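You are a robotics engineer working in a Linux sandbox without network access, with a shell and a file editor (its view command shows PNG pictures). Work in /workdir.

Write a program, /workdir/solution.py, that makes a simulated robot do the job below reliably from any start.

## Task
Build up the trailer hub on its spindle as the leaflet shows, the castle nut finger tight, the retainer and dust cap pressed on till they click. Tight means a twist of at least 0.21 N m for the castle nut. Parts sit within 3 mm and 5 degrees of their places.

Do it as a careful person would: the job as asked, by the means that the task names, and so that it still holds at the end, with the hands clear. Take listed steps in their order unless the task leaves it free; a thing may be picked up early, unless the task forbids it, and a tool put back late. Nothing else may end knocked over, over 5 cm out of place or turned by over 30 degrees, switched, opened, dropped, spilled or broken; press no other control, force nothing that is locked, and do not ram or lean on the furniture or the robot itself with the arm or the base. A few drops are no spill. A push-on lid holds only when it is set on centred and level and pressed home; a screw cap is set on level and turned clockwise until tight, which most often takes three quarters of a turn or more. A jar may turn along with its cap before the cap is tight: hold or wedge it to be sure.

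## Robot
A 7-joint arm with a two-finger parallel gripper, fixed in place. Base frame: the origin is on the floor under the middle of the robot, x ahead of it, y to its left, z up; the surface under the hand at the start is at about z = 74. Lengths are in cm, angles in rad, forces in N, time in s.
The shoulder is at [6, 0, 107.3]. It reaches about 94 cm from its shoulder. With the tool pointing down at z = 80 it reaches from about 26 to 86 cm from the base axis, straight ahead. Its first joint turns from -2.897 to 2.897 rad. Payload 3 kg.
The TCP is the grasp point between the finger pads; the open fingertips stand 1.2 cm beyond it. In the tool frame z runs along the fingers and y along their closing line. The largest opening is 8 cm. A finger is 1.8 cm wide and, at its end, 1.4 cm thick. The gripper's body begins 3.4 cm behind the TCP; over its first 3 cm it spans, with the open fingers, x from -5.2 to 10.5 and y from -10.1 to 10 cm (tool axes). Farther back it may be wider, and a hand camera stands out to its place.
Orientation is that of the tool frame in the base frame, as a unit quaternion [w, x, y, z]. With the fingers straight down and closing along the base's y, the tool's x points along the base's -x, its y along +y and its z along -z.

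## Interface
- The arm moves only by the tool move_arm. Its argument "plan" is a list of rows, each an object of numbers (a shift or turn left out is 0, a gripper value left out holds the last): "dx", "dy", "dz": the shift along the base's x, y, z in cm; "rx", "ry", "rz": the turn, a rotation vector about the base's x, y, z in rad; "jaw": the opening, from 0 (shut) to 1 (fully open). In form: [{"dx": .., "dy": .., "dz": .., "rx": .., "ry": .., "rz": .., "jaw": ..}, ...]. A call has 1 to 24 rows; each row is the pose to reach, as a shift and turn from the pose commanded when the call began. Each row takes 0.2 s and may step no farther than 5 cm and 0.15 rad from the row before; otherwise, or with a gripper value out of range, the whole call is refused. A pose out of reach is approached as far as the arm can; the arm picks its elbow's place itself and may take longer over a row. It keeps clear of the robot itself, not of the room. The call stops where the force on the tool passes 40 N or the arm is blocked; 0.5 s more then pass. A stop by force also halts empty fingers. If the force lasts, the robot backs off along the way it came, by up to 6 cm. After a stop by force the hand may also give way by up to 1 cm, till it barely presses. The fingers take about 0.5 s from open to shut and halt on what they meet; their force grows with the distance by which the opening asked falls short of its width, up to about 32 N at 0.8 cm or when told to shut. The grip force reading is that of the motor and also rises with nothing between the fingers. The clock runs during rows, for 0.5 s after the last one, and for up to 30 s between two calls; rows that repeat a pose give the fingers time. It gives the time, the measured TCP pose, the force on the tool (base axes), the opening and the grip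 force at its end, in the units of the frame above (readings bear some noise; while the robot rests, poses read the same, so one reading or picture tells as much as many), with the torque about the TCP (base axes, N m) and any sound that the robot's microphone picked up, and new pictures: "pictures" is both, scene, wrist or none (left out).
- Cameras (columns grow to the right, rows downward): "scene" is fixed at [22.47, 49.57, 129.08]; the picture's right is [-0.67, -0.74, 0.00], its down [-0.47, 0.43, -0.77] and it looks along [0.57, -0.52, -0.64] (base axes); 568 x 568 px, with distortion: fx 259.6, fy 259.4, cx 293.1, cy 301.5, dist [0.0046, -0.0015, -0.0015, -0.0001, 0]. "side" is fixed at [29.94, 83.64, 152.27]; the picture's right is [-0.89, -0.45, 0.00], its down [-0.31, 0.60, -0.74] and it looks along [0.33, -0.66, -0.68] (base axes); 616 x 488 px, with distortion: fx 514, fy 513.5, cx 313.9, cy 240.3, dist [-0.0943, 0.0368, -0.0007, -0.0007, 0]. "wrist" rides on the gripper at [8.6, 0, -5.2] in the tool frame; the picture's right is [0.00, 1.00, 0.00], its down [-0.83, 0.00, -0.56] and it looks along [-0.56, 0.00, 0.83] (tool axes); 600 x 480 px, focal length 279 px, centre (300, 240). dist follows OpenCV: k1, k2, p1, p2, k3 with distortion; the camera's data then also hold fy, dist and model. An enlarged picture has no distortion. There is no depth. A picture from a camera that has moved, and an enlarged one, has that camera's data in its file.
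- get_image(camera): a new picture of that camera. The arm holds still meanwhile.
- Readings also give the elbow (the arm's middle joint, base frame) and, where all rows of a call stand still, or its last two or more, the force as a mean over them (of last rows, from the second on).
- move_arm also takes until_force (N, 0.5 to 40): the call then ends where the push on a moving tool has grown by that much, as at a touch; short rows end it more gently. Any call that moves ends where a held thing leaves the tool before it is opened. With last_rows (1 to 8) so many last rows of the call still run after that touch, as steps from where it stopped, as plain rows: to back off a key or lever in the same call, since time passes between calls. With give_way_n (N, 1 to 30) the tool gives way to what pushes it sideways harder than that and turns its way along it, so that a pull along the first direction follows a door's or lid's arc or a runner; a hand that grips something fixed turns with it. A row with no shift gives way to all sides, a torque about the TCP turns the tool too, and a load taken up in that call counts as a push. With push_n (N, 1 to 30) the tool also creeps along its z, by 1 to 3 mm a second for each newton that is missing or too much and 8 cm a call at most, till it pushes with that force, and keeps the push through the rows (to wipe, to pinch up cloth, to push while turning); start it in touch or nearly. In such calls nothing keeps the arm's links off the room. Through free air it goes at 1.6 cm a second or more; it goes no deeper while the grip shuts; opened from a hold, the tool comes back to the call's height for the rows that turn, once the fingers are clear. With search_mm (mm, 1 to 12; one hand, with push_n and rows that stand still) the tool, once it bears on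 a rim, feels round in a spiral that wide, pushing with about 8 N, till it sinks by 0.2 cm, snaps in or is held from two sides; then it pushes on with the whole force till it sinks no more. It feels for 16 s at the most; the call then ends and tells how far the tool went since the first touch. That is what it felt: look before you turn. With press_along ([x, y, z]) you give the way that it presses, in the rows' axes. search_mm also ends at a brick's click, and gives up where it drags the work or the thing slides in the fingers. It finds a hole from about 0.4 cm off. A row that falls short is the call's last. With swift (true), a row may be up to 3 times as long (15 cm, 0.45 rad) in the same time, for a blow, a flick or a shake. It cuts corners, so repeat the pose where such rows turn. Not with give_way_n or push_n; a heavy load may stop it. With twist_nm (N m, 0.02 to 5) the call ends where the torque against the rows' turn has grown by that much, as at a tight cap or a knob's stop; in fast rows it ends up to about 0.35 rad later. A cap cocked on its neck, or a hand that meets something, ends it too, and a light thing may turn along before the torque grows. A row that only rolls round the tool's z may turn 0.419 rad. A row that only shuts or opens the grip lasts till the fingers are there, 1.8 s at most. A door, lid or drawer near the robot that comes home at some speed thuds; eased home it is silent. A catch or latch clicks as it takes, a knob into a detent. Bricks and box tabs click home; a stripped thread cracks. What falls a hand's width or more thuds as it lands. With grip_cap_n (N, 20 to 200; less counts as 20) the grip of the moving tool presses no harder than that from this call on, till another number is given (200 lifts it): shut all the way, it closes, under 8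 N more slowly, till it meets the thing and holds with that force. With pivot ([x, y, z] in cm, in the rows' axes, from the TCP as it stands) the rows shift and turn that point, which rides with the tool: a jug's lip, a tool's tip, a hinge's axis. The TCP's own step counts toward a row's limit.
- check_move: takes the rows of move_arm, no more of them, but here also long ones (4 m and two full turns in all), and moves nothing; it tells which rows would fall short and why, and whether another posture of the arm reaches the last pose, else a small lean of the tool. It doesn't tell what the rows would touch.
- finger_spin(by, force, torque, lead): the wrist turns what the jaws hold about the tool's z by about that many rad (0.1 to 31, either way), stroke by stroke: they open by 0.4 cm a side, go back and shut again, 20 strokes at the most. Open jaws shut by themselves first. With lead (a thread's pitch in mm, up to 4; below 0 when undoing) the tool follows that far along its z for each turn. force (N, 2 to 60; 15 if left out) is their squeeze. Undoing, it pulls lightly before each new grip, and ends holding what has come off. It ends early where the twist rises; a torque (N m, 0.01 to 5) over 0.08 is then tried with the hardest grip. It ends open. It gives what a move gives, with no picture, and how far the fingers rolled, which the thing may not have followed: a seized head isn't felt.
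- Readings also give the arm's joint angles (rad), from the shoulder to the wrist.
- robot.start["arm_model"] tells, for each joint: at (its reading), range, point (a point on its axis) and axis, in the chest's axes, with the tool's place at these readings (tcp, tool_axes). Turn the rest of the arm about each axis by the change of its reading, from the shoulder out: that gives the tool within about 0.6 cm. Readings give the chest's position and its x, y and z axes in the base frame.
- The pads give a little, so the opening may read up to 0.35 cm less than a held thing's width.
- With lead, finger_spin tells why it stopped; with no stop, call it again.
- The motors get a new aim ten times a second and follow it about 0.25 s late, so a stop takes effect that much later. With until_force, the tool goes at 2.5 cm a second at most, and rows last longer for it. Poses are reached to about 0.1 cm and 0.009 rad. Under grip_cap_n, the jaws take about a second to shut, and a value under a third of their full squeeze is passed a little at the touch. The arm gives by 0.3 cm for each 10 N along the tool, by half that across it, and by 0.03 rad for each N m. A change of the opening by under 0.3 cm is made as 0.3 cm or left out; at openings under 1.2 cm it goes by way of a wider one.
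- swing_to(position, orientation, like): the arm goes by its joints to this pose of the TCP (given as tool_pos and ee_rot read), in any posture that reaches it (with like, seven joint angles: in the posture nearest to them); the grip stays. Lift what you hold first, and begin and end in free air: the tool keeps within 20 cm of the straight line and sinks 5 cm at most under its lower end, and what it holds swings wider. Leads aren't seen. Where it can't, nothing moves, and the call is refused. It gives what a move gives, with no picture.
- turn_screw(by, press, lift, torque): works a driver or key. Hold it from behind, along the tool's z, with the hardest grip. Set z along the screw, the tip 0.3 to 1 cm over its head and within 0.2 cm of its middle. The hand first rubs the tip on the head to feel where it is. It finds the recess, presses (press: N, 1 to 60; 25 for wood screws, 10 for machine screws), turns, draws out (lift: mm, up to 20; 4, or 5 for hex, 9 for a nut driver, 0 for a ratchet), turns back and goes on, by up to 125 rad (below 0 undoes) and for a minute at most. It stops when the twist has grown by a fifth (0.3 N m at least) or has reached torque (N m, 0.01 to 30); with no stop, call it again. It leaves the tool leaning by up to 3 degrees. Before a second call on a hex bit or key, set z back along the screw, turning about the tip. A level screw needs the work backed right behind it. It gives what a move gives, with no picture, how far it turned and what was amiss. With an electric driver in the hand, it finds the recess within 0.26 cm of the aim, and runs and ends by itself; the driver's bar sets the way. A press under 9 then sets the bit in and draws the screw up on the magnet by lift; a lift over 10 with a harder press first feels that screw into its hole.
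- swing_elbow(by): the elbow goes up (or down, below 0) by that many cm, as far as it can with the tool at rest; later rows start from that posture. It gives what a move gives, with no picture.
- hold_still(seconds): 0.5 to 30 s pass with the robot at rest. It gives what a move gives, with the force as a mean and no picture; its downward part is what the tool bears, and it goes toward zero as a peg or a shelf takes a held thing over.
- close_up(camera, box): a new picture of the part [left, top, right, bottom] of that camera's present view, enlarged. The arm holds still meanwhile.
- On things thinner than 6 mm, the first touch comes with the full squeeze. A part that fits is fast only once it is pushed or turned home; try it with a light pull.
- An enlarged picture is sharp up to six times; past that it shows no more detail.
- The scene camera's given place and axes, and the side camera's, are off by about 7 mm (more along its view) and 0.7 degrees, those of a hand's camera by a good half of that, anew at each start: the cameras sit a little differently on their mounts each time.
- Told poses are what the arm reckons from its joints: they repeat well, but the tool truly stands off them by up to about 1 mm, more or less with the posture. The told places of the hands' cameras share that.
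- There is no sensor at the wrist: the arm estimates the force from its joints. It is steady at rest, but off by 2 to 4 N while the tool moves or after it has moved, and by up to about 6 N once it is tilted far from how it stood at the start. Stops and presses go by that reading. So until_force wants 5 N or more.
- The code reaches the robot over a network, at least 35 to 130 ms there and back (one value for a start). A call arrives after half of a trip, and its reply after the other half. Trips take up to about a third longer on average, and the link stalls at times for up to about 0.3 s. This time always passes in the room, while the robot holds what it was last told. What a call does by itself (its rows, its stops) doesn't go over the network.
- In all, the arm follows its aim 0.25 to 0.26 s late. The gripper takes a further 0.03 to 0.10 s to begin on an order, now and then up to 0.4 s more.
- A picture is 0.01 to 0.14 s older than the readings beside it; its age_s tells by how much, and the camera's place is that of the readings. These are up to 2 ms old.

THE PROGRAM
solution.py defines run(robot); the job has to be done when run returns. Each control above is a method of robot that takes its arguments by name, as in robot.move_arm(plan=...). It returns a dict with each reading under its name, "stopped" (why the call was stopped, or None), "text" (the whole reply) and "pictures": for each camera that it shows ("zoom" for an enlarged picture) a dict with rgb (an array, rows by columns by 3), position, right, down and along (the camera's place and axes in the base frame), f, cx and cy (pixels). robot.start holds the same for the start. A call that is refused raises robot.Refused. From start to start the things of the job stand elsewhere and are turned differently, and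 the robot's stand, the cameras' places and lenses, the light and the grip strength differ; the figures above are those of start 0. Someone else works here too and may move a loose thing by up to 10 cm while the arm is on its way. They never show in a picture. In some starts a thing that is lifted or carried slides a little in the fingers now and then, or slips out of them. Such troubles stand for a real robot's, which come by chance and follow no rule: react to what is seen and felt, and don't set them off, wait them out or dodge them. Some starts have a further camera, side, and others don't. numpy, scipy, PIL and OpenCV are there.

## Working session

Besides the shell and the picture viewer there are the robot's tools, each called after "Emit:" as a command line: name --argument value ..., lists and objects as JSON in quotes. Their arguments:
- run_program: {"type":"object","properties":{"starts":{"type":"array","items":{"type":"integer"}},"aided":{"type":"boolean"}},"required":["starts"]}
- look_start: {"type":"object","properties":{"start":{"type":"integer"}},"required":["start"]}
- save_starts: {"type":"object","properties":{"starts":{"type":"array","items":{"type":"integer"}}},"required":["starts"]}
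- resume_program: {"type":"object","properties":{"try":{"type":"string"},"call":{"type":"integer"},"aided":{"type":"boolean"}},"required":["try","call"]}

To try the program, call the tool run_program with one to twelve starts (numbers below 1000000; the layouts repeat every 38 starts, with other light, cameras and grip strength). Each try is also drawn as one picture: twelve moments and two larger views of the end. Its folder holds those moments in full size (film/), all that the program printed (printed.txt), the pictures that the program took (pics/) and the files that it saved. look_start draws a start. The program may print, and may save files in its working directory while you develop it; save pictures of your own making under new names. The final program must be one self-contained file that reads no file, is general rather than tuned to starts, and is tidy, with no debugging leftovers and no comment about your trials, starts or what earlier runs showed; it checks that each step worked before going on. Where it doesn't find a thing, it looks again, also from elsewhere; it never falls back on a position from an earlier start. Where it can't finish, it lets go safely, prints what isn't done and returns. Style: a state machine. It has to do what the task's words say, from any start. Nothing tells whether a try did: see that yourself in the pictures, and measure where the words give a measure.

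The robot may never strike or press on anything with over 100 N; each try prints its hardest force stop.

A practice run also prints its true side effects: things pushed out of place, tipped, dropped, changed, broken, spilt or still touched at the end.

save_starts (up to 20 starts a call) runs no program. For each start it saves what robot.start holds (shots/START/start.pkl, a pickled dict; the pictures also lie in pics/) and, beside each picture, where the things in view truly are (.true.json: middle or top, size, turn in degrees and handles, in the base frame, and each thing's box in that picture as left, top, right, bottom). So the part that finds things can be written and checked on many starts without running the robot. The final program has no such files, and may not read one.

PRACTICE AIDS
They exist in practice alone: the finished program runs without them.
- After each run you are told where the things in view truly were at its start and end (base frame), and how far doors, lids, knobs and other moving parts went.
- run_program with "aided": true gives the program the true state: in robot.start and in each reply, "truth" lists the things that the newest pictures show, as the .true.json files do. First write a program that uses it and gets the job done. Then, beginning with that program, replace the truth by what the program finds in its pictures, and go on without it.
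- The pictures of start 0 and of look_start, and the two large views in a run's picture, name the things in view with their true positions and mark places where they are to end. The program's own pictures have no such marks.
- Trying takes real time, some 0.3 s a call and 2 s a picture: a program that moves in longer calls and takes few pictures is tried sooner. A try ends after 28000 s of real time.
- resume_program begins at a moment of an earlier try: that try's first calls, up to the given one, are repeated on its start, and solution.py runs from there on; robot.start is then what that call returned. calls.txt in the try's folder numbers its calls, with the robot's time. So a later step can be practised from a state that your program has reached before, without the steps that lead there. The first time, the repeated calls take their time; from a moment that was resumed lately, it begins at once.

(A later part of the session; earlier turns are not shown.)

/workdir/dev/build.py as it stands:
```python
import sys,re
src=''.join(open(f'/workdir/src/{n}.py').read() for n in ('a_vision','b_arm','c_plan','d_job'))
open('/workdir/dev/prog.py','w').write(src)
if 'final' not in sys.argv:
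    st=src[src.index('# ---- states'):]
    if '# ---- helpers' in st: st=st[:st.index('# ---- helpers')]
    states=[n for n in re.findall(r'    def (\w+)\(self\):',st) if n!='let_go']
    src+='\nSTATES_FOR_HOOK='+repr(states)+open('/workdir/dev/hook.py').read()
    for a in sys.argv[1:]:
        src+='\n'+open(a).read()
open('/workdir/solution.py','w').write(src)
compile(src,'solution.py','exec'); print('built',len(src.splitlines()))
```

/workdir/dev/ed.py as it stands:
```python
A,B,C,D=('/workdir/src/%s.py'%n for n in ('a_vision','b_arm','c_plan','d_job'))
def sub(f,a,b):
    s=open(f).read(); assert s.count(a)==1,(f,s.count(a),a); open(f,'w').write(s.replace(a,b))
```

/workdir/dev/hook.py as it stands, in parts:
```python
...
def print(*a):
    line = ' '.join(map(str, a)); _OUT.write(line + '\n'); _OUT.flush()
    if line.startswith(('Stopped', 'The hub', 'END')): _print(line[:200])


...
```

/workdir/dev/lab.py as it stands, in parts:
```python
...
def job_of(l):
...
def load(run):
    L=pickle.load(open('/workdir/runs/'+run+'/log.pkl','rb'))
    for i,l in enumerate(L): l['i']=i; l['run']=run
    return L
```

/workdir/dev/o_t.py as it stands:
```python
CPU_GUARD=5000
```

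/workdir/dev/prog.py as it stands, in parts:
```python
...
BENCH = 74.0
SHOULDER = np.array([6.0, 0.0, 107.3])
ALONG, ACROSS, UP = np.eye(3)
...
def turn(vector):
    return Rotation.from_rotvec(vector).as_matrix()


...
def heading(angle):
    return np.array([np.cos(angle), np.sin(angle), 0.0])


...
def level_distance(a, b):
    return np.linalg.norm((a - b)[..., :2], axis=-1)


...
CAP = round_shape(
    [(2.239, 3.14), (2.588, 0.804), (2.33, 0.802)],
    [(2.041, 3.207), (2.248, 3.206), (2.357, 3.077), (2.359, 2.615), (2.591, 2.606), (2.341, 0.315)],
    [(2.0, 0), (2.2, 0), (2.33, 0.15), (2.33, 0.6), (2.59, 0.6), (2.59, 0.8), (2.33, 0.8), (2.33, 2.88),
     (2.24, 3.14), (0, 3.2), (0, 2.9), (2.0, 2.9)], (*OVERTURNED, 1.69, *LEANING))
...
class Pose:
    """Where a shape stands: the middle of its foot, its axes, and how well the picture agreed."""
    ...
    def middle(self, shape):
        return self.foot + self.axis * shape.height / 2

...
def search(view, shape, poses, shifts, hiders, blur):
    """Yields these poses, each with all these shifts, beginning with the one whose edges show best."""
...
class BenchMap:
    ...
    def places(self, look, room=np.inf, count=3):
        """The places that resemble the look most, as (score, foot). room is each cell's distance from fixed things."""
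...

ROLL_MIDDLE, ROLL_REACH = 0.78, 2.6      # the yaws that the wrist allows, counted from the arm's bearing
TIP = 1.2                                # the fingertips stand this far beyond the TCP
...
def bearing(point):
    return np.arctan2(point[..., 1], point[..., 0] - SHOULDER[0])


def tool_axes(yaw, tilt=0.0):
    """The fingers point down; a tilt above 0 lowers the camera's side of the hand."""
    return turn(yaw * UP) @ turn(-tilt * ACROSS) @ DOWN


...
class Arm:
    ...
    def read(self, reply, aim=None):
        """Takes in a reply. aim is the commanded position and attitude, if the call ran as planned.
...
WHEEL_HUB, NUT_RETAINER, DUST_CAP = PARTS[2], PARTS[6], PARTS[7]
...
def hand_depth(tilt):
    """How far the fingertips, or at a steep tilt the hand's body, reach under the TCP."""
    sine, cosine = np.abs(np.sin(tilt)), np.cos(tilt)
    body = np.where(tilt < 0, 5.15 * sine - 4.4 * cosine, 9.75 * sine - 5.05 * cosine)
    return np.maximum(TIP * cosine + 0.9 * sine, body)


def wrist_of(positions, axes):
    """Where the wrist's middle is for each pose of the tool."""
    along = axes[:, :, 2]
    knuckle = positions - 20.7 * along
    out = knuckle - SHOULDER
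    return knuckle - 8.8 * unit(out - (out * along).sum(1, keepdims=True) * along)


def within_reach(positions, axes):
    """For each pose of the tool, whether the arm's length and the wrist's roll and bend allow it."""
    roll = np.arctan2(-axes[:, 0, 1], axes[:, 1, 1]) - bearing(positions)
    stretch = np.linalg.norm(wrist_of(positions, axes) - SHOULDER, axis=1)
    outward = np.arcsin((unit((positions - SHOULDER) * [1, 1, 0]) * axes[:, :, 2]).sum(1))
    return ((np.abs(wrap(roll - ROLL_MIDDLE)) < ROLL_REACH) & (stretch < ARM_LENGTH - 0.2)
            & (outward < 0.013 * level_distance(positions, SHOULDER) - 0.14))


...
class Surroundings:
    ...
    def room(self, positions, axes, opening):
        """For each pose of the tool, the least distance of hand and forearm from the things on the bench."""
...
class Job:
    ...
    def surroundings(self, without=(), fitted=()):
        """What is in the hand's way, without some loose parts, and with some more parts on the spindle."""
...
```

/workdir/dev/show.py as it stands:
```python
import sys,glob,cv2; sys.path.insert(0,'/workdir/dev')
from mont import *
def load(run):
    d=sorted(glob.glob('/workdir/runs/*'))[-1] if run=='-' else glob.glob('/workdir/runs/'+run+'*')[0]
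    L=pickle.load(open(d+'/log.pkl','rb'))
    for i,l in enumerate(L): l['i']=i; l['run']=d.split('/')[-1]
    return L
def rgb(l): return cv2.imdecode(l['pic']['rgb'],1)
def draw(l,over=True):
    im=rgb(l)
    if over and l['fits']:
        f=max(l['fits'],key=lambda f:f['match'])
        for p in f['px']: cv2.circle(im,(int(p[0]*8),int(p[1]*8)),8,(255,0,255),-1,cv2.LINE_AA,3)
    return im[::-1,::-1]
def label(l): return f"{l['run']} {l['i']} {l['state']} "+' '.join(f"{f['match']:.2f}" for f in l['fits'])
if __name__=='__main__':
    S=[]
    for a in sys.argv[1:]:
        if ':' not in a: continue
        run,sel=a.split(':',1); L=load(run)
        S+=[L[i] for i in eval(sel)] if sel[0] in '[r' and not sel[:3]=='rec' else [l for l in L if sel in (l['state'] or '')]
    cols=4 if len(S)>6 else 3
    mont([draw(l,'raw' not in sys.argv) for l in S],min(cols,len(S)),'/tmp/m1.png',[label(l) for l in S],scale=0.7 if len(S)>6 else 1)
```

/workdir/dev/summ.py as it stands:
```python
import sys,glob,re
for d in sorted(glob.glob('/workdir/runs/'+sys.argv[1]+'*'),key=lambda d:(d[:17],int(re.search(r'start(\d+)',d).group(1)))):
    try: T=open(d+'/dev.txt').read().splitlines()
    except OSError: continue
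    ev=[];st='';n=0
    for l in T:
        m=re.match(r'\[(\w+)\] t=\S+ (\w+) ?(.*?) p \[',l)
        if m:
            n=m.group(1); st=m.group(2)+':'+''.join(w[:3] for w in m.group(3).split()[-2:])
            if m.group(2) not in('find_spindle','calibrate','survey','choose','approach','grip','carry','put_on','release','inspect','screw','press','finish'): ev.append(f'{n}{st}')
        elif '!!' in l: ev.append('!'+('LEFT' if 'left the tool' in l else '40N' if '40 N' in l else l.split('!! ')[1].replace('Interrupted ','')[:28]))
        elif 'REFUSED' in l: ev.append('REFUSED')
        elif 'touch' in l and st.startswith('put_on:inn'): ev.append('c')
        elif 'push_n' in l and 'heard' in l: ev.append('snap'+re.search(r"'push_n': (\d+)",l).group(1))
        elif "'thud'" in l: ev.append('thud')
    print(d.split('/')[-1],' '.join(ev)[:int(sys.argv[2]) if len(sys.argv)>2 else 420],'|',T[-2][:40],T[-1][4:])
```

```bash
cd /workdir && python dev/summ.py 098 700; grep -h leaflet runs/098*/dev.txt | grep -v find_; grep -n -v '^    f\(it\|allen\)' runs/098_start134/dev.txt | tail -60 | cut -c1-230
```

```text
098_start58 16find_leaflet:gresea 72set_down:innbea !the part isn't there 209recover:nutret snap30 250set_down:duscap snap10 | The hub is built up. t 569.3 calls 285 pictures 80 cpu 67
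098_start59 16find_leaflet:gresea 93set_down:casnut snap20 snap30 | The hub is built up. t 641.3 calls 260 pictures 73 cpu 637
098_start60 16find_leaflet:gresea c 89set_down:duscap snap30 snap20 | The hub is built up. t 502.8 calls 243 pictures 64 cpu 55
098_start61 16find_leaflet:gresea 88set_down:nutret 109set_down:duscap snap30 snap20 | The hub is built up. t 537.7 calls 263 pictures 68 cpu 58
098_start62 16find_leaflet:gresea 68set_down:innbea !LEFT 69recover:innbea 89set_down:innbea c c !LEFT 162recover:outbea 246set_down:nutret snap30 snap20 | The hub is built up. t 594.7 calls 307 pictures 81 cpu 63
098_start63 16find_leaflet:gresea c c 84set_down:innbea 127set_down:casnut 149set_down:nutret 171set_down:duscap 192set_down:whehub snap30 snap10 | The hub is built up. t 737.9 calls 345 pictures 90 cpu 300
098_start64 16find_leaflet:gresea snap20 snap30 | The hub is built up. t 461.9 calls 221 pictures 59 cpu 48
098_start65 16find_leaflet:gresea !the fingers missed the part 40recover:gresea c 103set_down:casnut snap30 snap30 | The hub is built up. t 527.9 calls 261 pictures 69 cpu 57
098_start96 16find_leaflet:gresea 72set_down:innbea snap30 239set_down:duscap snap30 | The hub is built up. t 545.4 calls 276 pictures 76 cpu 63
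098_start134 16find_leaflet:gresea 66set_down:innbea snap30 233set_down:duscap thud !LEFT 235recover:duscap thud !LEFT 251recover:duscap !the hand met something 274recover:duscap !the hand met something 298recover:duscap !GiveUp the dust cap is out o | Stopped: the dust cap is out of reach. N t 920.6 calls 326 pictures 109 cpu 414
    leaflet [20.8 10.4  0. ] -0.15 0.92
    leaflet [21.2 10.4  0. ] -0.15 0.92
    leaflet [21.2  5.2  0. ] -0.15 0.81
    leaflet [16.8 -6.   0. ] 0.05 0.93
    leaflet [20.4 -8.   0. ] 0.0 0.92
    leaflet [22.4 -6.8  0. ] -0.05 0.92
    leaflet [21.2 -3.2  0. ] 0.05 0.92
    leaflet [22. -0.  0.] 0.0 0.91
    leaflet [22.   7.2  0. ] 0.025 0.91
    leaflet [20.8 10.4  0. ] -0.15 0.92
117:      190 finger_spin {'by': 31, 'force': 15, 'torque': 0.35, 'lead': 1.5} p [68.04, 24.93, 88.22] F [1.0, -0.7, -0.1] op 4.42 {'the twist at the wrist rose to the torque asked for', 'fingers rolle
118:[192] t=433.1 inspect castle nut p [68.04 24.93 88.22] op 5.23
120:[195] t=436.5 survey castle nut p [68.04 25.03 94.13] op 5.23
121:[197] t=439.8 choose castle nut p [ 44.06  25.09 110.  ] op 5.23
122:[197] t=439.8 approach nut retainer p [ 44.06  25.09 110.  ] op 5.23
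124:    grasp roll 0.00 tilt -0.00 shift [0.   0.   0.83] cost 0.0 direct True
125:[201] t=447.2 grip nut retainer p [73.73  1.5  82.35] op 5.23
127:[207] t=456.5 carry nut retainer p [73.9   1.45 77.25] op 3.19 held [0.02 0.   1.35] [ 0.   -0.01 -1.  ]
129:[210] t=460.4 put_on nut retainer p [68.05 25.06 92.14] op 3.19 held [0.02 0.03 1.39] [ 0. -0. -1.]
130:      212 move_arm {'until_force': 6} p [68.08, 24.95, 88.89] F [-0.6, -0.2, 0.7] op 3.19 {"row 6: touch; the commanded pose now lies on the row's line, as far 
131:[212] t=465.5 press nut retainer p [68.08 24.95 88.89] op 3.19 held [0.02 0.03 1.39] [ 0. -0. -1.]
132:      213 move_arm {'push_n': 10, 'press_along': [0, 0, -1], 'give_way_n': 3} p [68.1, 24.98, 88.87] F [-3.7, -1.1, 9.6] op 3.19 {}
133:      214 move_arm {'push_n': 20, 'press_along': [0, 0, -1], 'give_way_n': 3} p [68.12, 25.0, 88.79] F [-2.5, -1.5, 19.5] op 3.19 {}
134:      215 move_arm {'push_n': 30, 'press_along': [0, 0, -1], 'give_way_n': 3} p [68.07, 25.0, 88.66] F [-3.8, -2.1, 30.5] op 3.19 {'heard': 'snap'}
135:      216 move_arm {'push_n': 1, 'press_along': [0, 0, -1], 'give_way_n': 3} p [68.07, 25.0, 88.67] F [1.0, 1.4, 1.7] op 3.19 {}
136:[216] t=474.4 release nut retainer p [68.07 25.   88.67] op 3.19 held [0.02 0.03 1.39] [ 0. -0. -1.]
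137:[218] t=476.3 inspect nut retainer p [67.99 24.92 88.69] op 5.59
139:[221] t=478.6 survey nut retainer p [68.1  25.04 94.11] op 5.59
140:[223] t=481.6 choose nut retainer p [ 44.07  25.08 109.97] op 5.59
141:[223] t=481.6 approach dust cap p [ 44.07  25.08 109.97] op 5.59
143:    grasp roll 0.52 tilt 0.50 shift [0.  0.  0.8] cost 6.6 direct False
144:[227] t=489.7 grip dust cap p [91.76  4.89 83.33] op 6.7
146:[233] t=498.6 set_down dust cap p [92.02  4.85 78.28] op 4.63 held [ 1.17 -0.    2.08] [-0.48  0.   -0.88]
147:      235 move_arm {} p [70.54, 6.67, 92.17] F [0.5, -0.4, 1.8] op 0.0 {'row 5: the held thing left the tool', 'heard': 'thud'}
148:   !! Interrupted stopped in row 5: the held thing left the tool; the commanded pose is now the measured one
149:[235] t=502.2 recover dust cap p [70.54  6.67 92.17] op 0.0 held [ 1.17 -0.    2.08] [-0.48  0.   -0.88]
150:[237] t=504.3 survey dust cap p [70.56  6.64 93.1 ] op 6.98
152:[240] t=507.1 choose dust cap p [ 44.06  25.02 110.03] op 6.98
153:[240] t=507.1 approach dust cap p [ 44.06  25.02 110.03] op 6.98
155:    grasp roll -0.00 tilt -0.22 shift [0.  0.  0.8] cost 0.9 direct True
156:[244] t=514.1 grip dust cap p [77.02  5.92 83.44] op 6.67
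158:[250] t=523.6 carry dust cap p [77.13  5.86 78.29] op 4.63 held [-0.54 -0.    2.36] [ 0.21  0.   -0.98]
159:      251 move_arm {} p [77.14, 5.91, 92.41] F [2.3, -0.4, -1.4] op 0.0 {'row 5: the held thing left the tool', 'heard': 'thud'}
160:   !! Interrupted stopped in row 5: the held thing left the tool; the commanded pose is now the measured one
161:[251] t=525.2 recover dust cap p [77.14  5.91 92.41] op 0.0 held [-0.54 -0.    2.36] [ 0.21  0.   -0.98]
162:[253] t=527.3 survey dust cap p [77.18  5.92 93.19] op 6.98
179:[267] t=601.7 choose dust cap p [ 63.6   18.77 109.96] op 6.98
180:[267] t=601.7 approach dust cap p [ 63.6   18.77 109.96] op 6.98
183:    grasp roll -3.14 tilt -1.00 shift [-0.8  -0.05  0.16] cost 75.4 direct False
184:[272] t=640.6 grip dust cap p [93.77  5.37 82.84] op 6.67
185:      273 move_arm {'until_force': 6} p [93.96, 5.43, 78.31] F [2.3, 0.8, 1.3] op 6.67 {'row 12: the arm was blocked (forearm on something outside)'}
186:      274 move_arm {'until_force': 12} p [94.08, 5.46, 78.48] F [2.7, 0.6, 1.3] op 6.67 {'row 3: the arm was blocked'}
187:   !! Interrupted the hand met something
188:[274] t=664.8 recover dust cap p [94.08  5.46 78.48] op 6.67
189:[276] t=667.7 survey dust cap p [94.04  5.47 92.85] op 6.98
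206:[291] t=746.1 choose dust cap p [ 66.08  24.94 109.93] op 6.98
207:[291] t=746.1 approach dust cap p [ 66.08  24.94 109.93] op 6.98
210:    grasp roll -3.14 tilt -1.00 shift [-0.8  -0.05  0.16] cost 80.6 direct False
211:[296] t=776.4 grip dust cap p [93.8   5.4  82.92] op 6.67
212:      297 move_arm {'until_force': 6} p [93.93, 5.27, 78.03] F [2.5, -0.5, 0.9] op 6.67 {'row 12: the arm was blocked (forearm on something outside)'}
213:      298 move_arm {'until_force': 12} p [94.05, 5.21, 78.15] F [1.7, -0.4, 0.6] op 6.67 {'row 2: the arm was blocked (forearm on something outside)'}
214:   !! Interrupted the hand met something
215:[298] t=799.5 recover dust cap p [94.05  5.21 78.15] op 6.67
216:[300] t=802.4 survey dust cap p [93.97  5.11 92.94] op 6.98
232:[315] t=856.2 choose dust cap p [ 66.14  25.   109.93] op 6.98
233:[315] t=856.2 approach dust cap p [ 66.14  25.   109.93] op 6.98
237:   !! GiveUp the dust cap is out of reach
238:    grasp roll 0.00 tilt 0.58 shift [0. 0. 0.] cost 1022.1 direct False
239:Stopped: the dust cap is out of reach. Not fitted: dust cap.
240:END t 920.6 calls 326 pictures 109 cpu 414
```

View /workdir/runs/098_start134/film.png

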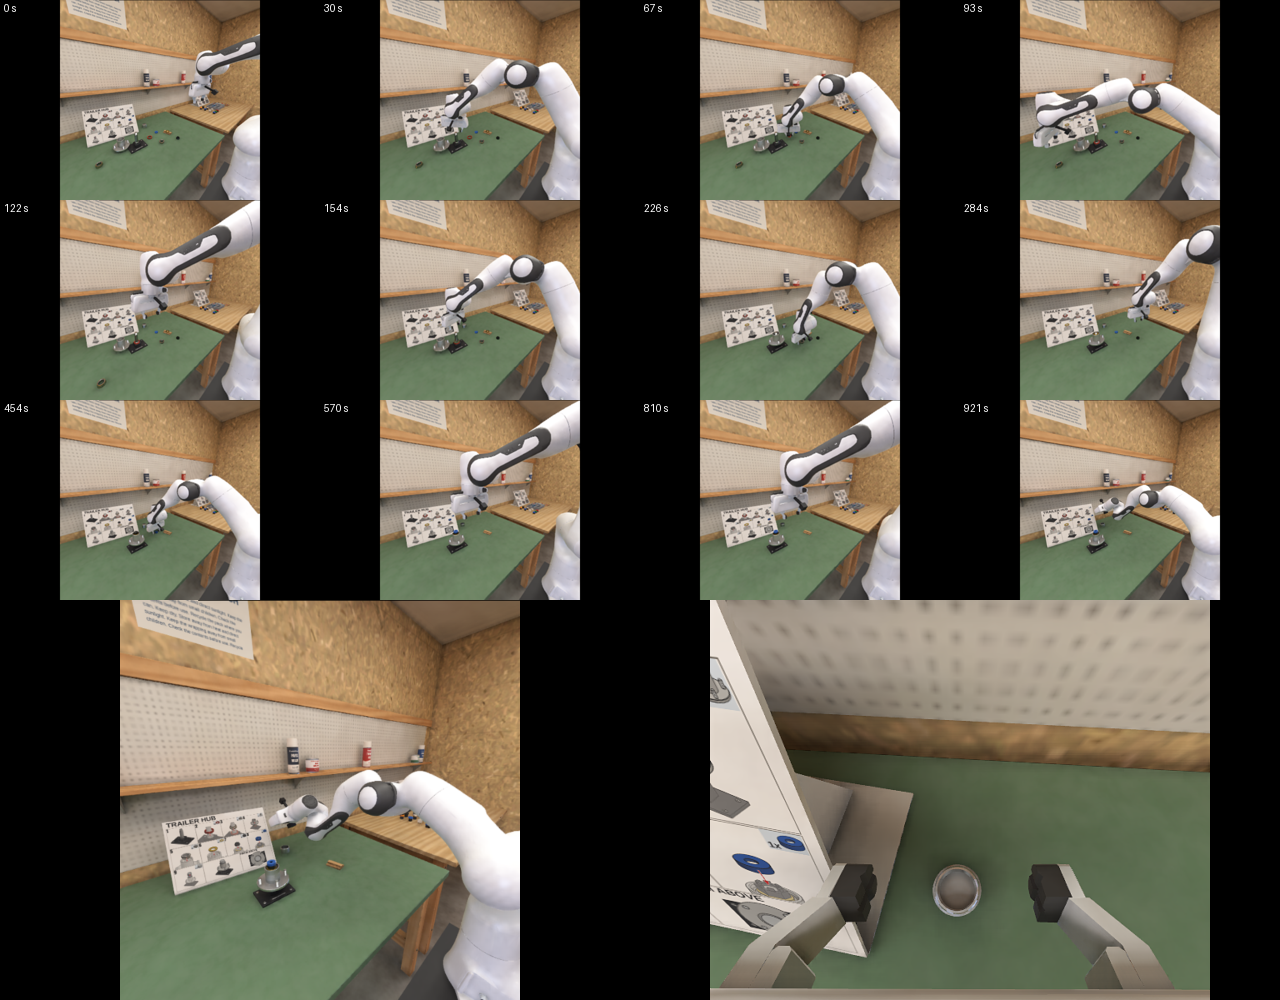

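```bash
cd /workdir && sed -n '178,184p;207,211p;233,238p' runs/098_start134/dev.txt | cut -c1-200; cat > /tmp/p134.py <<'E'
import sys; sys.path.insert(0,'/workdir/dev')
from lab import *
L=load('098_start134')
l=[l for l in L if (l['state'] or '').startswith('grip dust') or (l['state'] or '').startswith('approach dust')][-2]
j,v=job_of(l); part=DUST_CAP
pose=j.places.get(part); print(pose.foot,pose.tilt,pose.middle(CAP),level_distance(pose.foot,SHOULDER))
S=j.surroundings((part,))
far=Surroundings([],Pose(np.array([200.,0,74])),[])
for yaw in (0,np.pi):
  for dy in (0,0.26,0.52):
    for t in ((0.42,0.5,0.58) if yaw==0 else (-0.55,-0.66,-0.78,-0.9,-1.0)):
        row=[]
        for short,up in ((0,0),(0.4,0),(0.8,0),(0.8,0.8)):
            y=bearing(pose.foot)+yaw+dy
            ax=tool_axes(y,t); p=pose.middle(CAP)-short*np.sign(t)*heading(y)+up*UP; p[2]=max(p[2],BENCH+hand_depth(np.array(t))-0.2)
            row.append('%.1f r%.1f b%.1f'%(np.linalg.norm(wrist_of(p[None],ax[None])-SHOULDER),S.room(p[None],ax[None],part.opening)[0],far.room(p[None],ax[None],part.opening)[0]))
        print(yaw>0,dy,t,' | '.join(row))
for l in L:
    if (l['state'] or '').startswith(('recover','survey')) and l['n'] in range(272,280): print(l['joints'])
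E
python /tmp/p134.py; grep -n -A3 -E '^(27[3-6]|297) ' runs/098_start134/calls.txt | cut -c1-300 | head -20
```

```text
    fallen[80] CAP [94.61  5.44 77.32] tilt 180.0 m 0.89 
[267] t=601.7 choose dust cap p [ 63.6   18.77 109.96] op 6.98
[267] t=601.7 approach dust cap p [ 63.6   18.77 109.96] op 6.98
    fit[81] CAP [94.64  5.72 74.09] tilt 0.0 m 0.31 
    fallen[81] CAP [94.73  5.48 77.2 ] tilt 179.3 m 0.94 
    grasp roll -3.14 tilt -1.00 shift [-0.8  -0.05  0.16] cost 75.4 direct False
[272] t=640.6 grip dust cap p [93.77  5.37 82.84] op 6.67
[291] t=746.1 approach dust cap p [ 66.08  24.94 109.93] op 6.98
    fit[94] CAP [94.51  5.61 74.11] tilt 0.0 m 0.22 
    fallen[94] CAP [94.71  5.46 77.21] tilt 179.4 m 0.93 
    grasp roll -3.14 tilt -1.00 shift [-0.8  -0.05  0.16] cost 80.6 direct False
[296] t=776.4 grip dust cap p [93.8   5.4  82.92] op 6.67
[315] t=856.2 approach dust cap p [ 66.14  25.   109.93] op 6.98
    fit[107] CAP [94.73  5.46 74.09] tilt 0.0 m 0.78 
    fit[108] CAP [94.71  5.76 74.  ] tilt 0.0 m 0.28 
    fallen[108] CAP [94.74  5.48 77.19] tilt 180.0 m 0.93 
   !! GiveUp the dust cap is out of reach
    grasp roll 0.00 tilt 0.58 shift [0. 0. 0.] cost 1022.1 direct False
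[94.58  5.5  77.32] 3.140464191807786 [94.58  5.49 75.72] 88.74921893846232
False 0 0.42 74.1 r-3.8 b2.6 | 73.7 r-3.7 b2.6 | 73.3 r-3.7 b2.6 | 73.1 r-3.7 b3.4
False 0 0.5 73.3 r-3.7 b1.9 | 72.9 r-3.6 b1.9 | 72.5 r-3.6 b1.9 | 72.3 r-3.6 b2.7
False 0 0.58 72.6 r-3.6 b1.2 | 72.2 r-3.5 b1.2 | 71.8 r-3.5 b1.2 | 71.6 r-3.5 b2.0
False 0.26 0.42 74.3 r-3.7 b2.6 | 73.9 r-3.3 b2.6 | 73.5 r-3.0 b2.6 | 73.4 r-2.7 b3.4
False 0.26 0.5 73.5 r-3.2 b1.9 | 73.1 r-2.9 b1.9 | 72.7 r-2.5 b1.9 | 72.5 r-2.2 b2.7
False 0.26 0.58 72.8 r-2.7 b1.2 | 72.4 r-2.4 b1.2 | 72.1 r-2.1 b1.2 | 71.9 r-1.7 b2.0
False 0.52 0.42 74.9 r-1.7 b2.6 | 74.6 r-1.4 b2.6 | 74.2 r-1.2 b2.6 | 74.1 r-1.2 b3.4
False 0.52 0.5 74.1 r-1.4 b1.9 | 73.8 r-1.1 b1.9 | 73.5 r-0.8 b1.9 | 73.3 r-0.8 b2.7
False 0.52 0.58 73.5 r-1.0 b1.2 | 73.2 r-0.8 b1.2 | 72.8 r-0.5 b1.2 | 72.7 r-0.5 b2.0
True 0 -0.55 72.8 r-3.4 b3.6 | 72.4 r-3.3 b3.6 | 72.0 r-3.2 b3.6 | 71.8 r-3.2 b4.4
True 0 -0.66 72.1 r-3.3 b2.9 | 71.7 r-3.2 b2.9 | 71.3 r-3.1 b2.9 | 71.1 r-3.1 b3.7
True 0 -0.78 71.7 r-3.2 b2.1 | 71.4 r-3.1 b2.1 | 71.0 r-3.0 b2.1 | 70.7 r-2.9 b2.9
True 0 -0.9 71.8 r-3.0 b1.3 | 71.4 r-3.0 b1.3 | 71.0 r-2.8 b1.3 | 70.8 r-2.4 b2.1
True 0 -1.0 72.1 r-2.9 b0.6 | 71.8 r-2.8 b0.6 | 71.4 r-2.4 b0.6 | 71.1 r-2.1 b1.4
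True 0.26 -0.55 73.0 r-2.7 b3.6 | 72.7 r-2.4 b3.6 | 72.3 r-2.0 b3.6 | 72.1 r-1.7 b4.4
True 0.26 -0.66 72.3 r-2.2 b2.9 | 71.9 r-1.9 b2.9 | 71.6 r-1.6 b2.9 | 71.3 r-1.2 b3.7
True 0.26 -0.78 71.8 r-1.8 b2.1 | 71.5 r-1.5 b2.1 | 71.1 r-1.2 b2.1 | 70.9 r-0.8 b2.9
True 0.26 -0.9 71.7 r-1.4 b1.3 | 71.3 r-1.1 b1.3 | 71.0 r-0.7 b1.3 | 70.7 r-0.4 b2.1
True 0.26 -1.0 71.8 r-1.0 b0.6 | 71.4 r-0.7 b0.6 | 71.1 r-0.4 b0.6 | 70.8 r-0.0 b1.4
True 0.52 -0.55 73.7 r-0.6 b3.6 | 73.4 r-0.4 b3.6 | 73.1 r-0.1 b3.6 | 72.9 r0.2 b4.4
True 0.52 -0.66 73.0 r-0.3 b2.9 | 72.7 r-0.0 b2.9 | 72.3 r0.2 b2.9 | 72.1 r0.6 b3.7
True 0.52 -0.78 72.4 r0.1 b2.1 | 72.1 r0.4 b2.1 | 71.8 r0.6 b2.1 | 71.5 r0.9 b2.9
True 0.52 -0.9 72.1 r0.4 b1.3 | 71.7 r0.7 b1.3 | 71.4 r1.0 b1.3 | 71.2 r1.3 b2.1
True 0.52 -1.0 71.9 r0.6 b0.6 | 71.6 r0.6 b0.6 | 71.2 r0.6 b0.6 | 71.0 r1.4 b1.4
{'time': 675.6, 'joint angles': [0.332, -0.311, 0.23, 2.323, 0.08, 1.117, 0.517], 'elbow': [3.51, 1.09, 139.81], "joints allow a turn about the tool's z of": [1.571, -4.363]}
273:273 663.7 s move_arm
274:274 664.8 s move_arm
275:275 666.1 s move_arm
276:276 667.7 s move_arm
277-277 672.3 s move_arm
278-278 675.6 s move_arm
279-279 675.7 s get_image
--
297:297 798.5 s move_arm
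298-298 799.5 s move_arm
299-299 800.8 s move_arm
300-300 802.4 s move_arm
```

```bash
cd /workdir && cat > /tmp/p134b.py <<'E'
import sys; sys.path.insert(0,'/workdir/dev')
from lab import *
import pickle
L=load('098_start134')
st=pickle.load(open('/workdir/shots/20/start.pkl','rb')); M=st['arm_model']; print(M)
def fk(q):
    R=np.eye(3);t=np.zeros(3);out=[]
    for jn,a in zip(M['joints'],q):
        p=R@np.array(jn['point'])+t; ax=R@np.array(jn['axis']); out.append((p+[0,0,107.3],ax))
        Rj=turn(ax*(a-jn['at'])); t=Rj@(t-p)+p; R=Rj@R
    return out,R@np.array(M['tcp'])+t+[0,0,107.3]
for l in L:
    if (l['state'] or '').startswith(('approach dust','grip dust')):
        print(l['i'],l['state'],l['p'],l['joints'])
        o,tcp=fk(l['joints']['joint angles'])
        print('   j4',*o[3],'j5',*o[4],'j6',*o[5],'tcp',tcp)
E
python /tmp/p134b.py
```

```text
{'at': [0.08988, -0.525, 0.03211, 2.44032, 0.0171, 1.22644, 0.11222], 'range': [[-2.86234, 2.86234], [-1.72788, 1.72788], [-2.86234, 2.86234], [0.10472, 3.03687], [-2.86234, 2.86234], [-0.57596, 3.12414], [-3.64774, 2.07694]], 'point': [[6.0, 0.0, 0.0], [6.0, 0.0, 0.0], [-9.78, -1.42, 27.34], [-2.69, -0.52, 31.48], [35.98, 3.97, 26.26], [35.98, 3.97, 26.26], [44.72, 4.96, 15.56]], 'axis': [[0.0, 0.0, 1.0], [-0.0898, 0.996, 0.0], [-0.4992, -0.045, 0.8653], [-0.1175, 0.9929, -0.0161], [0.9353, 0.1052, -0.3379], [-0.1118, 0.9937, -0.0001], [-0.0004, -0.0001, -1.0]], 'slides': [False, False, False, False, False, False, False], 'tcp': [44.71, 4.95, 5.56], 'tool_axes': [[-1.0, 0.0002, 0.0004], [0.0002, 1.0, -0.0001], [-0.0004, -0.0001, -1.0]]}
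63 approach dust cap [91.76, 4.89, 83.33] {'time': 489.7, 'joint angles': [-0.026, 1.194, 0.103, 0.923, 0.3, 0.627, -0.794], 'elbow': [38.41, -0.01, 111.3], "joints allow a turn about the tool's z of": [2.967, -3.142]}Traceback (most recent call last):
  File "/tmp/p134b.py", line 15, in <module>
    o,tcp=fk(l['joints']['joint angles'])
          ~~^^^^^^^^^^^^^^^^^^^^^^^^^^^^^
  File "/tmp/p134b.py", line 8, in fk
    for jn,a in zip(M['joints'],q):
                    ~^^^^^^^^^^
KeyError: 'joints'
```

```bash
cd /workdir && cat > dev/kin.py <<'E'
import sys; sys.path.insert(0,'/workdir/dev')
from lab import *
import pickle
M=pickle.load(open('/workdir/shots/20/start.pkl','rb'))['arm_model']
def fk(q):
    R=np.eye(3);t=np.zeros(3);out=[]
    for pt,axis,at,a in zip(M['point'],M['axis'],M['at'],q):
        p=R@np.array(pt)+t; ax=R@np.array(axis); out.append((p+[0,0,107.3],ax))
        Rj=turn(ax*(a-at)); t=Rj@(t-p)+p; R=Rj@R
    return out,R@np.array(M['tcp'])+t+[0,0,107.3],R@np.array(M['tool_axes']).T
E
cat > /tmp/p134b.py <<'E'
import sys; sys.path.insert(0,'/workdir/dev')
from kin import *
L=load('098_start134')
for l in L:
    if (l['state'] or '').startswith(('approach dust','grip dust')):
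        print(l['i'],l['state'],l['p'],l['joints'])
        o,tcp,ax=fk(l['joints']['joint angles'])
        print('   j4',*o[3],'j5',*o[4],'j6',*o[5],'tcp',tcp)
E
python /tmp/p134b.py; ls runs/098_start134/film
```

```text
63 approach dust cap [91.76, 4.89, 83.33] {'time': 489.7, 'joint angles': [-0.026, 1.194, 0.103, 0.923, 0.3, 0.627, -0.794], 'elbow': [38.41, -0.01, 111.3], "joints allow a turn about the tool's z of": [2.967, -3.142]}
   j4 [ 38.42   0.   111.29] [-0.01  1.    0.1 ] j5 [75.52  1.68 98.51] [ 0.85  0.06 -0.52] j6 [75.52  1.68 98.51] [0.14 0.93 0.34] tcp [91.75  4.83 83.26]
64 grip dust cap [91.99, 4.84, 77.91] {'time': 493.1, 'joint angles': [-0.021, 1.361, 0.11, 0.752, 0.288, 0.63, -0.799], 'elbow': [38.6, 0.21, 105.8], "joints allow a turn about the tool's z of": [2.967, -3.142]}
   j4 [ 38.63   0.22 105.86] [-0.    0.99  0.11] j5 [75.79  1.66 93.21] [ 0.86  0.06 -0.51] j6 [75.79  1.66 93.21] [0.14 0.93 0.34] tcp [92.05  4.79 78.  ]
67 approach dust cap [77.02, 5.92, 83.44] {'time': 514.1, 'joint angles': [0.152, 0.941, -0.105, 1.203, 0.091, 1.22, -0.04], 'elbow': [36.09, 3.8, 119.31], "joints allow a turn about the tool's z of": [2.269, -3.84]}
   j4 [ 36.15   3.74 119.28] [-0.09  0.99 -0.08] j5 [ 72.88   5.88 105.52] [ 0.84  0.03 -0.54] j6 [ 72.88   5.88 105.52] [-0.04  1.   -0.01] tcp [77.    5.87 83.41]
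68 grip dust cap [77.13, 5.86, 77.83] {'time': 517.6, 'joint angles': [0.145, 1.045, -0.098, 1.164, 0.093, 1.154, -0.042], 'elbow': [37.21, 3.8, 116.12], "joints allow a turn about the tool's z of": [2.269, -3.84]}
   j4 [ 37.24   3.74 116.06] [-0.1   0.99 -0.08] j5 [73.    5.8  99.93] [ 0.81  0.03 -0.59] j6 [73.    5.8  99.93] [-0.04  1.   -0.01] tcp [77.14  5.75 77.82]
81 approach dust cap [93.77, 5.37, 82.84] {'time': 640.6, 'joint angles': [0.023, 1.335, -0.124, 0.915, -0.81, -0.171, -2.271], 'elbow': [38.7, -0.32, 106.7], "joints allow a turn about the tool's z of": [6.283, -1.571]}
   j4 [ 38.66  -0.27 106.72] [ 0.01  0.99 -0.12] j5 [73.73 -2.61 89.19] [ 0.78 -0.08 -0.62] j6 [73.73 -2.61 89.19] [-0.45  0.62 -0.64] tcp [93.77  5.41 82.87]
94 approach dust cap [93.8, 5.4, 82.92] {'time': 776.4, 'joint angles': [-0.021, 1.346, -0.059, 0.86, -1.03, -0.129, -2.121], 'elbow': [38.61, -1.19, 106.29], "joints allow a turn about the tool's z of": [6.283, -1.571]}
   j4 [ 38.63  -1.17 106.31] [ 0.03  1.   -0.06] j5 [74.38 -3.32 90.2 ] [ 0.8  -0.06 -0.59] j6 [74.38 -3.32 90.2 ] [-0.49  0.49 -0.72] tcp [93.78  5.39 82.86]
107 approach dust cap [93.74, 5.43, 82.89] {'time': 889.9, 'joint angles': [-0.082, 1.36, 0.061, 0.813, -1.253, -0.084, -2.007], 'elbow': [38.61, -2.2, 105.8], "joints allow a turn about the tool's z of": [6.283, -1.571]}
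   j4 [ 38.56  -2.17 105.85] [0.07 1.   0.06] j5 [74.85 -3.79 90.93] [ 0.82 -0.02 -0.57] j6 [74.85 -3.79 90.93] [-0.51  0.39 -0.76] tcp [93.78  5.4  82.98]
108 approach dust cap [93.96, 5.37, 83.54] {'time': 896.0, 'joint angles': [-0.087, 1.347, 0.075, 0.829, -1.225, -0.077, -2.051], 'elbow': [38.6, -2.2, 106.29], "joints allow a turn about the tool's z of": [6.283, -1.571]}
   j4 [ 38.57  -2.22 106.29] [0.07 0.99 0.07] j5 [74.84 -3.67 91.27] [ 0.82 -0.02 -0.57] j6 [74.84 -3.67 91.27] [-0.51  0.43 -0.75] tcp [93.93  5.36 83.55]
00_0s.png
01_30s.png
02_67s.png
03_93s.png
04_122s.png
05_154s.png
06_226s.png
07_284s.png
08_454s.png
09_570s.png
10_810s.png
11_921s.png
```

```bash
cd /workdir && cat dev/o_drop.py dev/o_hubdrop.py | head -70; cat > /tmp/slips.py <<'E'
import glob,re,numpy as np
rows=[]
for f in sorted(glob.glob('/workdir/runs/0[5-9]*/dev.txt')):
    T=open(f).read().splitlines()
    for i,l in enumerate(T):
        m=re.search(r"p \[([-\d.]+), ([-\d.]+), ([-\d.]+)\].*left the tool",l)
        if not m or '!!' in l: continue
        p=np.array(list(map(float,m.groups())))
        st=next((re.match(r'\[\w+\] t=\S+ (\w+) (.*?) p \[',x) for x in T[i::-1] if re.match(r'\[\w+\] t=\S+ (\w+) (.*?) p \[',x)),None)
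        name=st.group(2)
        for k in range(i,len(T)):
            g=re.match(r'\[\w+\] t=\S+ (grip|tip_up|take_off) (.*?) p \[\s*([-\d.]+)\s+([-\d.]+)\s+([-\d.]+)',T[k])
            if g and g.group(2)==name:
                q=np.array([float(g.group(3)),float(g.group(4))])
                rows.append((name,np.linalg.norm(q-p[:2]),p[2]-74,np.hypot(p[0]-6,p[1]),np.hypot(q[0]-6,q[1]),f.split('/')[-2])); break
        else: rows.append((name,np.nan,p[2]-74,np.hypot(p[0]-6,p[1]),np.nan,f.split('/')[-2]))
print(len(rows))
for n in sorted({r[0] for r in rows}):
    R=[r for r in rows if r[0]==n]
    print(n,len(R),'dist',sorted(int(r[1]) for r in R if r[1]==r[1]),'far',sorted(int(r[4]) for r in R if r[4]>80),'nan',[r[5] for r in R if r[1]!=r[1]])
print('heights',np.percentile([r[2] for r in rows],[5,25,50,75,95]))
E
python /tmp/slips.py
```

```text
_RNG=[None]; _DROPPED=set(); DROP_P=0.7; SEED=1
_carry=Job.carry
def _dropping(self):
    a=self.arm
    if _RNG[0] is None: _RNG[0]=np.random.default_rng(int(abs(self.spindle.foot[0]*1000+self.eye.mount[0]*1e5))+SEED)
    g=_RNG[0]
    if self.part not in _DROPPED:
        _DROPPED.add(self.part)
        if g.random()<(0.25 if self.part is WHEEL_HUB else DROP_P):
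            h=self.carrying_height; a.rise(h); f=g.uniform(0.2,1.0)
            goal=a.position+f*(at_height(self.spindle.foot,h)-a.position)
            way=goal-a.position; n=int(np.linalg.norm(way)/4)+3
            rows=[dict(zip(('dx','dy','dz'),map(float,way*k/n))) for k in range(1,n+1)]
            rows[-2]['jaw']=min(1.0,(self.part.width+1.5)/8)
            a.read(self.robot.move_arm(plan=rows)); a.jaws(0)
            print(f'   !! Interrupted DROP{level_distance(a.position,self.spindle.foot):.0f}')
            raise Interrupted('test')
    return _carry(self)
Job.carry=_dropping
CPU_GUARD=2500
_DONE=set(); SEED=1
def _drop_hub(real):
    def state(self):
        a=self.arm
        if self.part is WHEEL_HUB and not _DONE:
            _DONE.add(1)
            g=np.random.default_rng(int(abs(self.spindle.foot[0]*1000+self.eye.mount[0]*1e5))+SEED)
            h=self.carrying_height; a.rise(h)
            mode=g.uniform()
            target=self.spindle.foot if mode<0.5 else at_height(SHOULDER+g.uniform(48,62)*heading(bearing(self.spindle.foot)+g.choice([-1,1])*g.uniform(0.3,0.6)),0)
            f=g.uniform(0.3,0.9) if mode<0.5 else 1.0
            tilt=g.uniform(0.1,0.6)
            a.move(a.position+UP, turn(tilt*heading(g.uniform(0,6.28)))@a.axes)
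            way=f*(at_height(target,h+1)-a.position); n=min(int(np.linalg.norm(way)/4.5)+2,24)
            rows=[dict(zip(('dx','dy','dz'),map(float,way*k/n))) for k in range(1,n+1)]
            rows[max(-3,-n)]['jaw']=1.0
            a.read(self.robot.move_arm(plan=rows)); a.jaws(0)
            print(f'   !! Interrupted DROP{level_distance(a.position,self.spindle.foot):.0f}/{tilt:.1f}')
            raise Interrupted('test')
        return real(self)
    return state
Job.carry=_drop_hub(Job.carry); Job.set_down=_drop_hub(Job.set_down)
_choose=Job.choose
def _stop_after(self):
    return self.finish if WHEEL_HUB in self.fitted else _choose(self)
Job.choose=_stop_after
85
castle nut 22 dist [0, 0, 0, 0, 0, 0, 0, 0, 0, 0, 0, 0, 0, 0, 0, 0, 0, 0, 1, 4, 4, 5] far [83] nan []
dust cap 8 dist [0, 0, 0, 0, 6, 11, 13, 16] far [87] nan []
grease seal 8 dist [0, 0, 0, 8, 10, 12, 14] far [] nan ['092_start167']
inner bearing 18 dist [0, 0, 0, 0, 0, 0, 0, 0, 0, 0, 0, 2, 3, 4, 5, 6, 36] far [81, 81, 83, 83] nan ['052_start43']
nut retainer 7 dist [0, 0, 0, 0, 2, 2, 6] far [] nan []
outer bearing 7 dist [0, 0, 0, 1, 6, 7, 8] far [] nan []
spindle washer 4 dist [0, 0, 0, 4] far [] nan []
wheel hub 11 dist [0, 0, 0, 1, 3, 3, 5, 16, 17, 22] far [83, 86] nan ['089_start133']
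heights [ 3.614 12.11  17.77  18.12  21.914]
```

```bash
cd /workdir && python - <<'E'
import sys; sys.path.insert(0,'dev')
from ed import *
sub(B,'ROLL_MIDDLE, ROLL_REACH = 0.78, 2.6      #','ROLL_MIDDLE, ROLL_REACH = 0.78, 2.65     #')
sub(C,'''    """For each pose of the tool, whether the arm's length and the wrist's roll and bend allow it."""
''','''    """For each pose of the tool, whether the arm's length and the wrist's roll and bend allow it.
    With the fingers pointing far outward the wrist is straight, and the forearm may roll down on to the bench."""
''')
sub(C,'''            & (outward < 0.013 * level_distance(positions, SHOULDER) - 0.14))''','''            & (outward < np.minimum(0.013 * level_distance(positions, SHOULDER) - 0.14, 0.8)))''')
E
python dev/resume.py 098_start134 253 survey dev/o_t.py && grep -n "^25[0-5] " runs/098_start134/calls.txt
```

```text
built 1736
250:250 523.6 s move_arm
251:251 525.2 s move_arm
252:252 526.5 s move_arm
253:253 527.3 s move_arm
254:254 530.3 s move_arm
255:255 530.4 s get_image
```

Emit:
resume_program --try "098_start134" --call 253

```text
start 134: the program ran to its end; ended at 809 s after 81 calls; force stops 0; side effects: none; picture: runs/099_start134/film.png
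truly, at the start (base frame, cm): grease seal middle [70.9, 11.2, 74.4], turned 114.0 degrees; taper bearing middle [67.4, 51.5, 74.7], turned 140.0 degrees; wheel hub middle [74.8, 35.0, 78.0], turned 43.0 degrees; taper bearing middle [58.6, 6.7, 74.8], turned 105.0 degrees; spindle washer middle [66.0, -6.8, 75.7], turned 107.0 degrees; castle nut middle [53.1, -7.7, 74.9], turned 135.0 degrees; nut retainer middle [73.9, 1.4, 74.5], turned -93.0 degrees; dust cap middle [92.0, 4.8, 75.6], turned 86.0 degrees
truly, at the end (base frame, cm): grease seal middle [68.0, 25.0, 78.2], turned 173.0 degrees; taper bearing middle [68.0, 25.0, 79.5], turned 113.0 degrees; wheel hub middle [67.9, 25.0, 82.4], turned -143.0 degrees; taper bearing middle [67.9, 25.0, 85.0], turned 115.0 degrees; spindle washer middle [68.0, 25.1, 85.9], turned 121.0 degrees; castle nut middle [68.0, 25.0, 86.9], turned 161.0 degrees; nut retainer middle [68.0, 25.0, 88.0], turned -73.0 degrees; dust cap middle [67.9, 25.0, 87.4], turned -50.0 degrees; leaflet middle [98.5, 34.0, 87.3], turned -98.0 degrees
The hub is built up.
END t 808.8 calls 81 pictures 34 cpu 207
```

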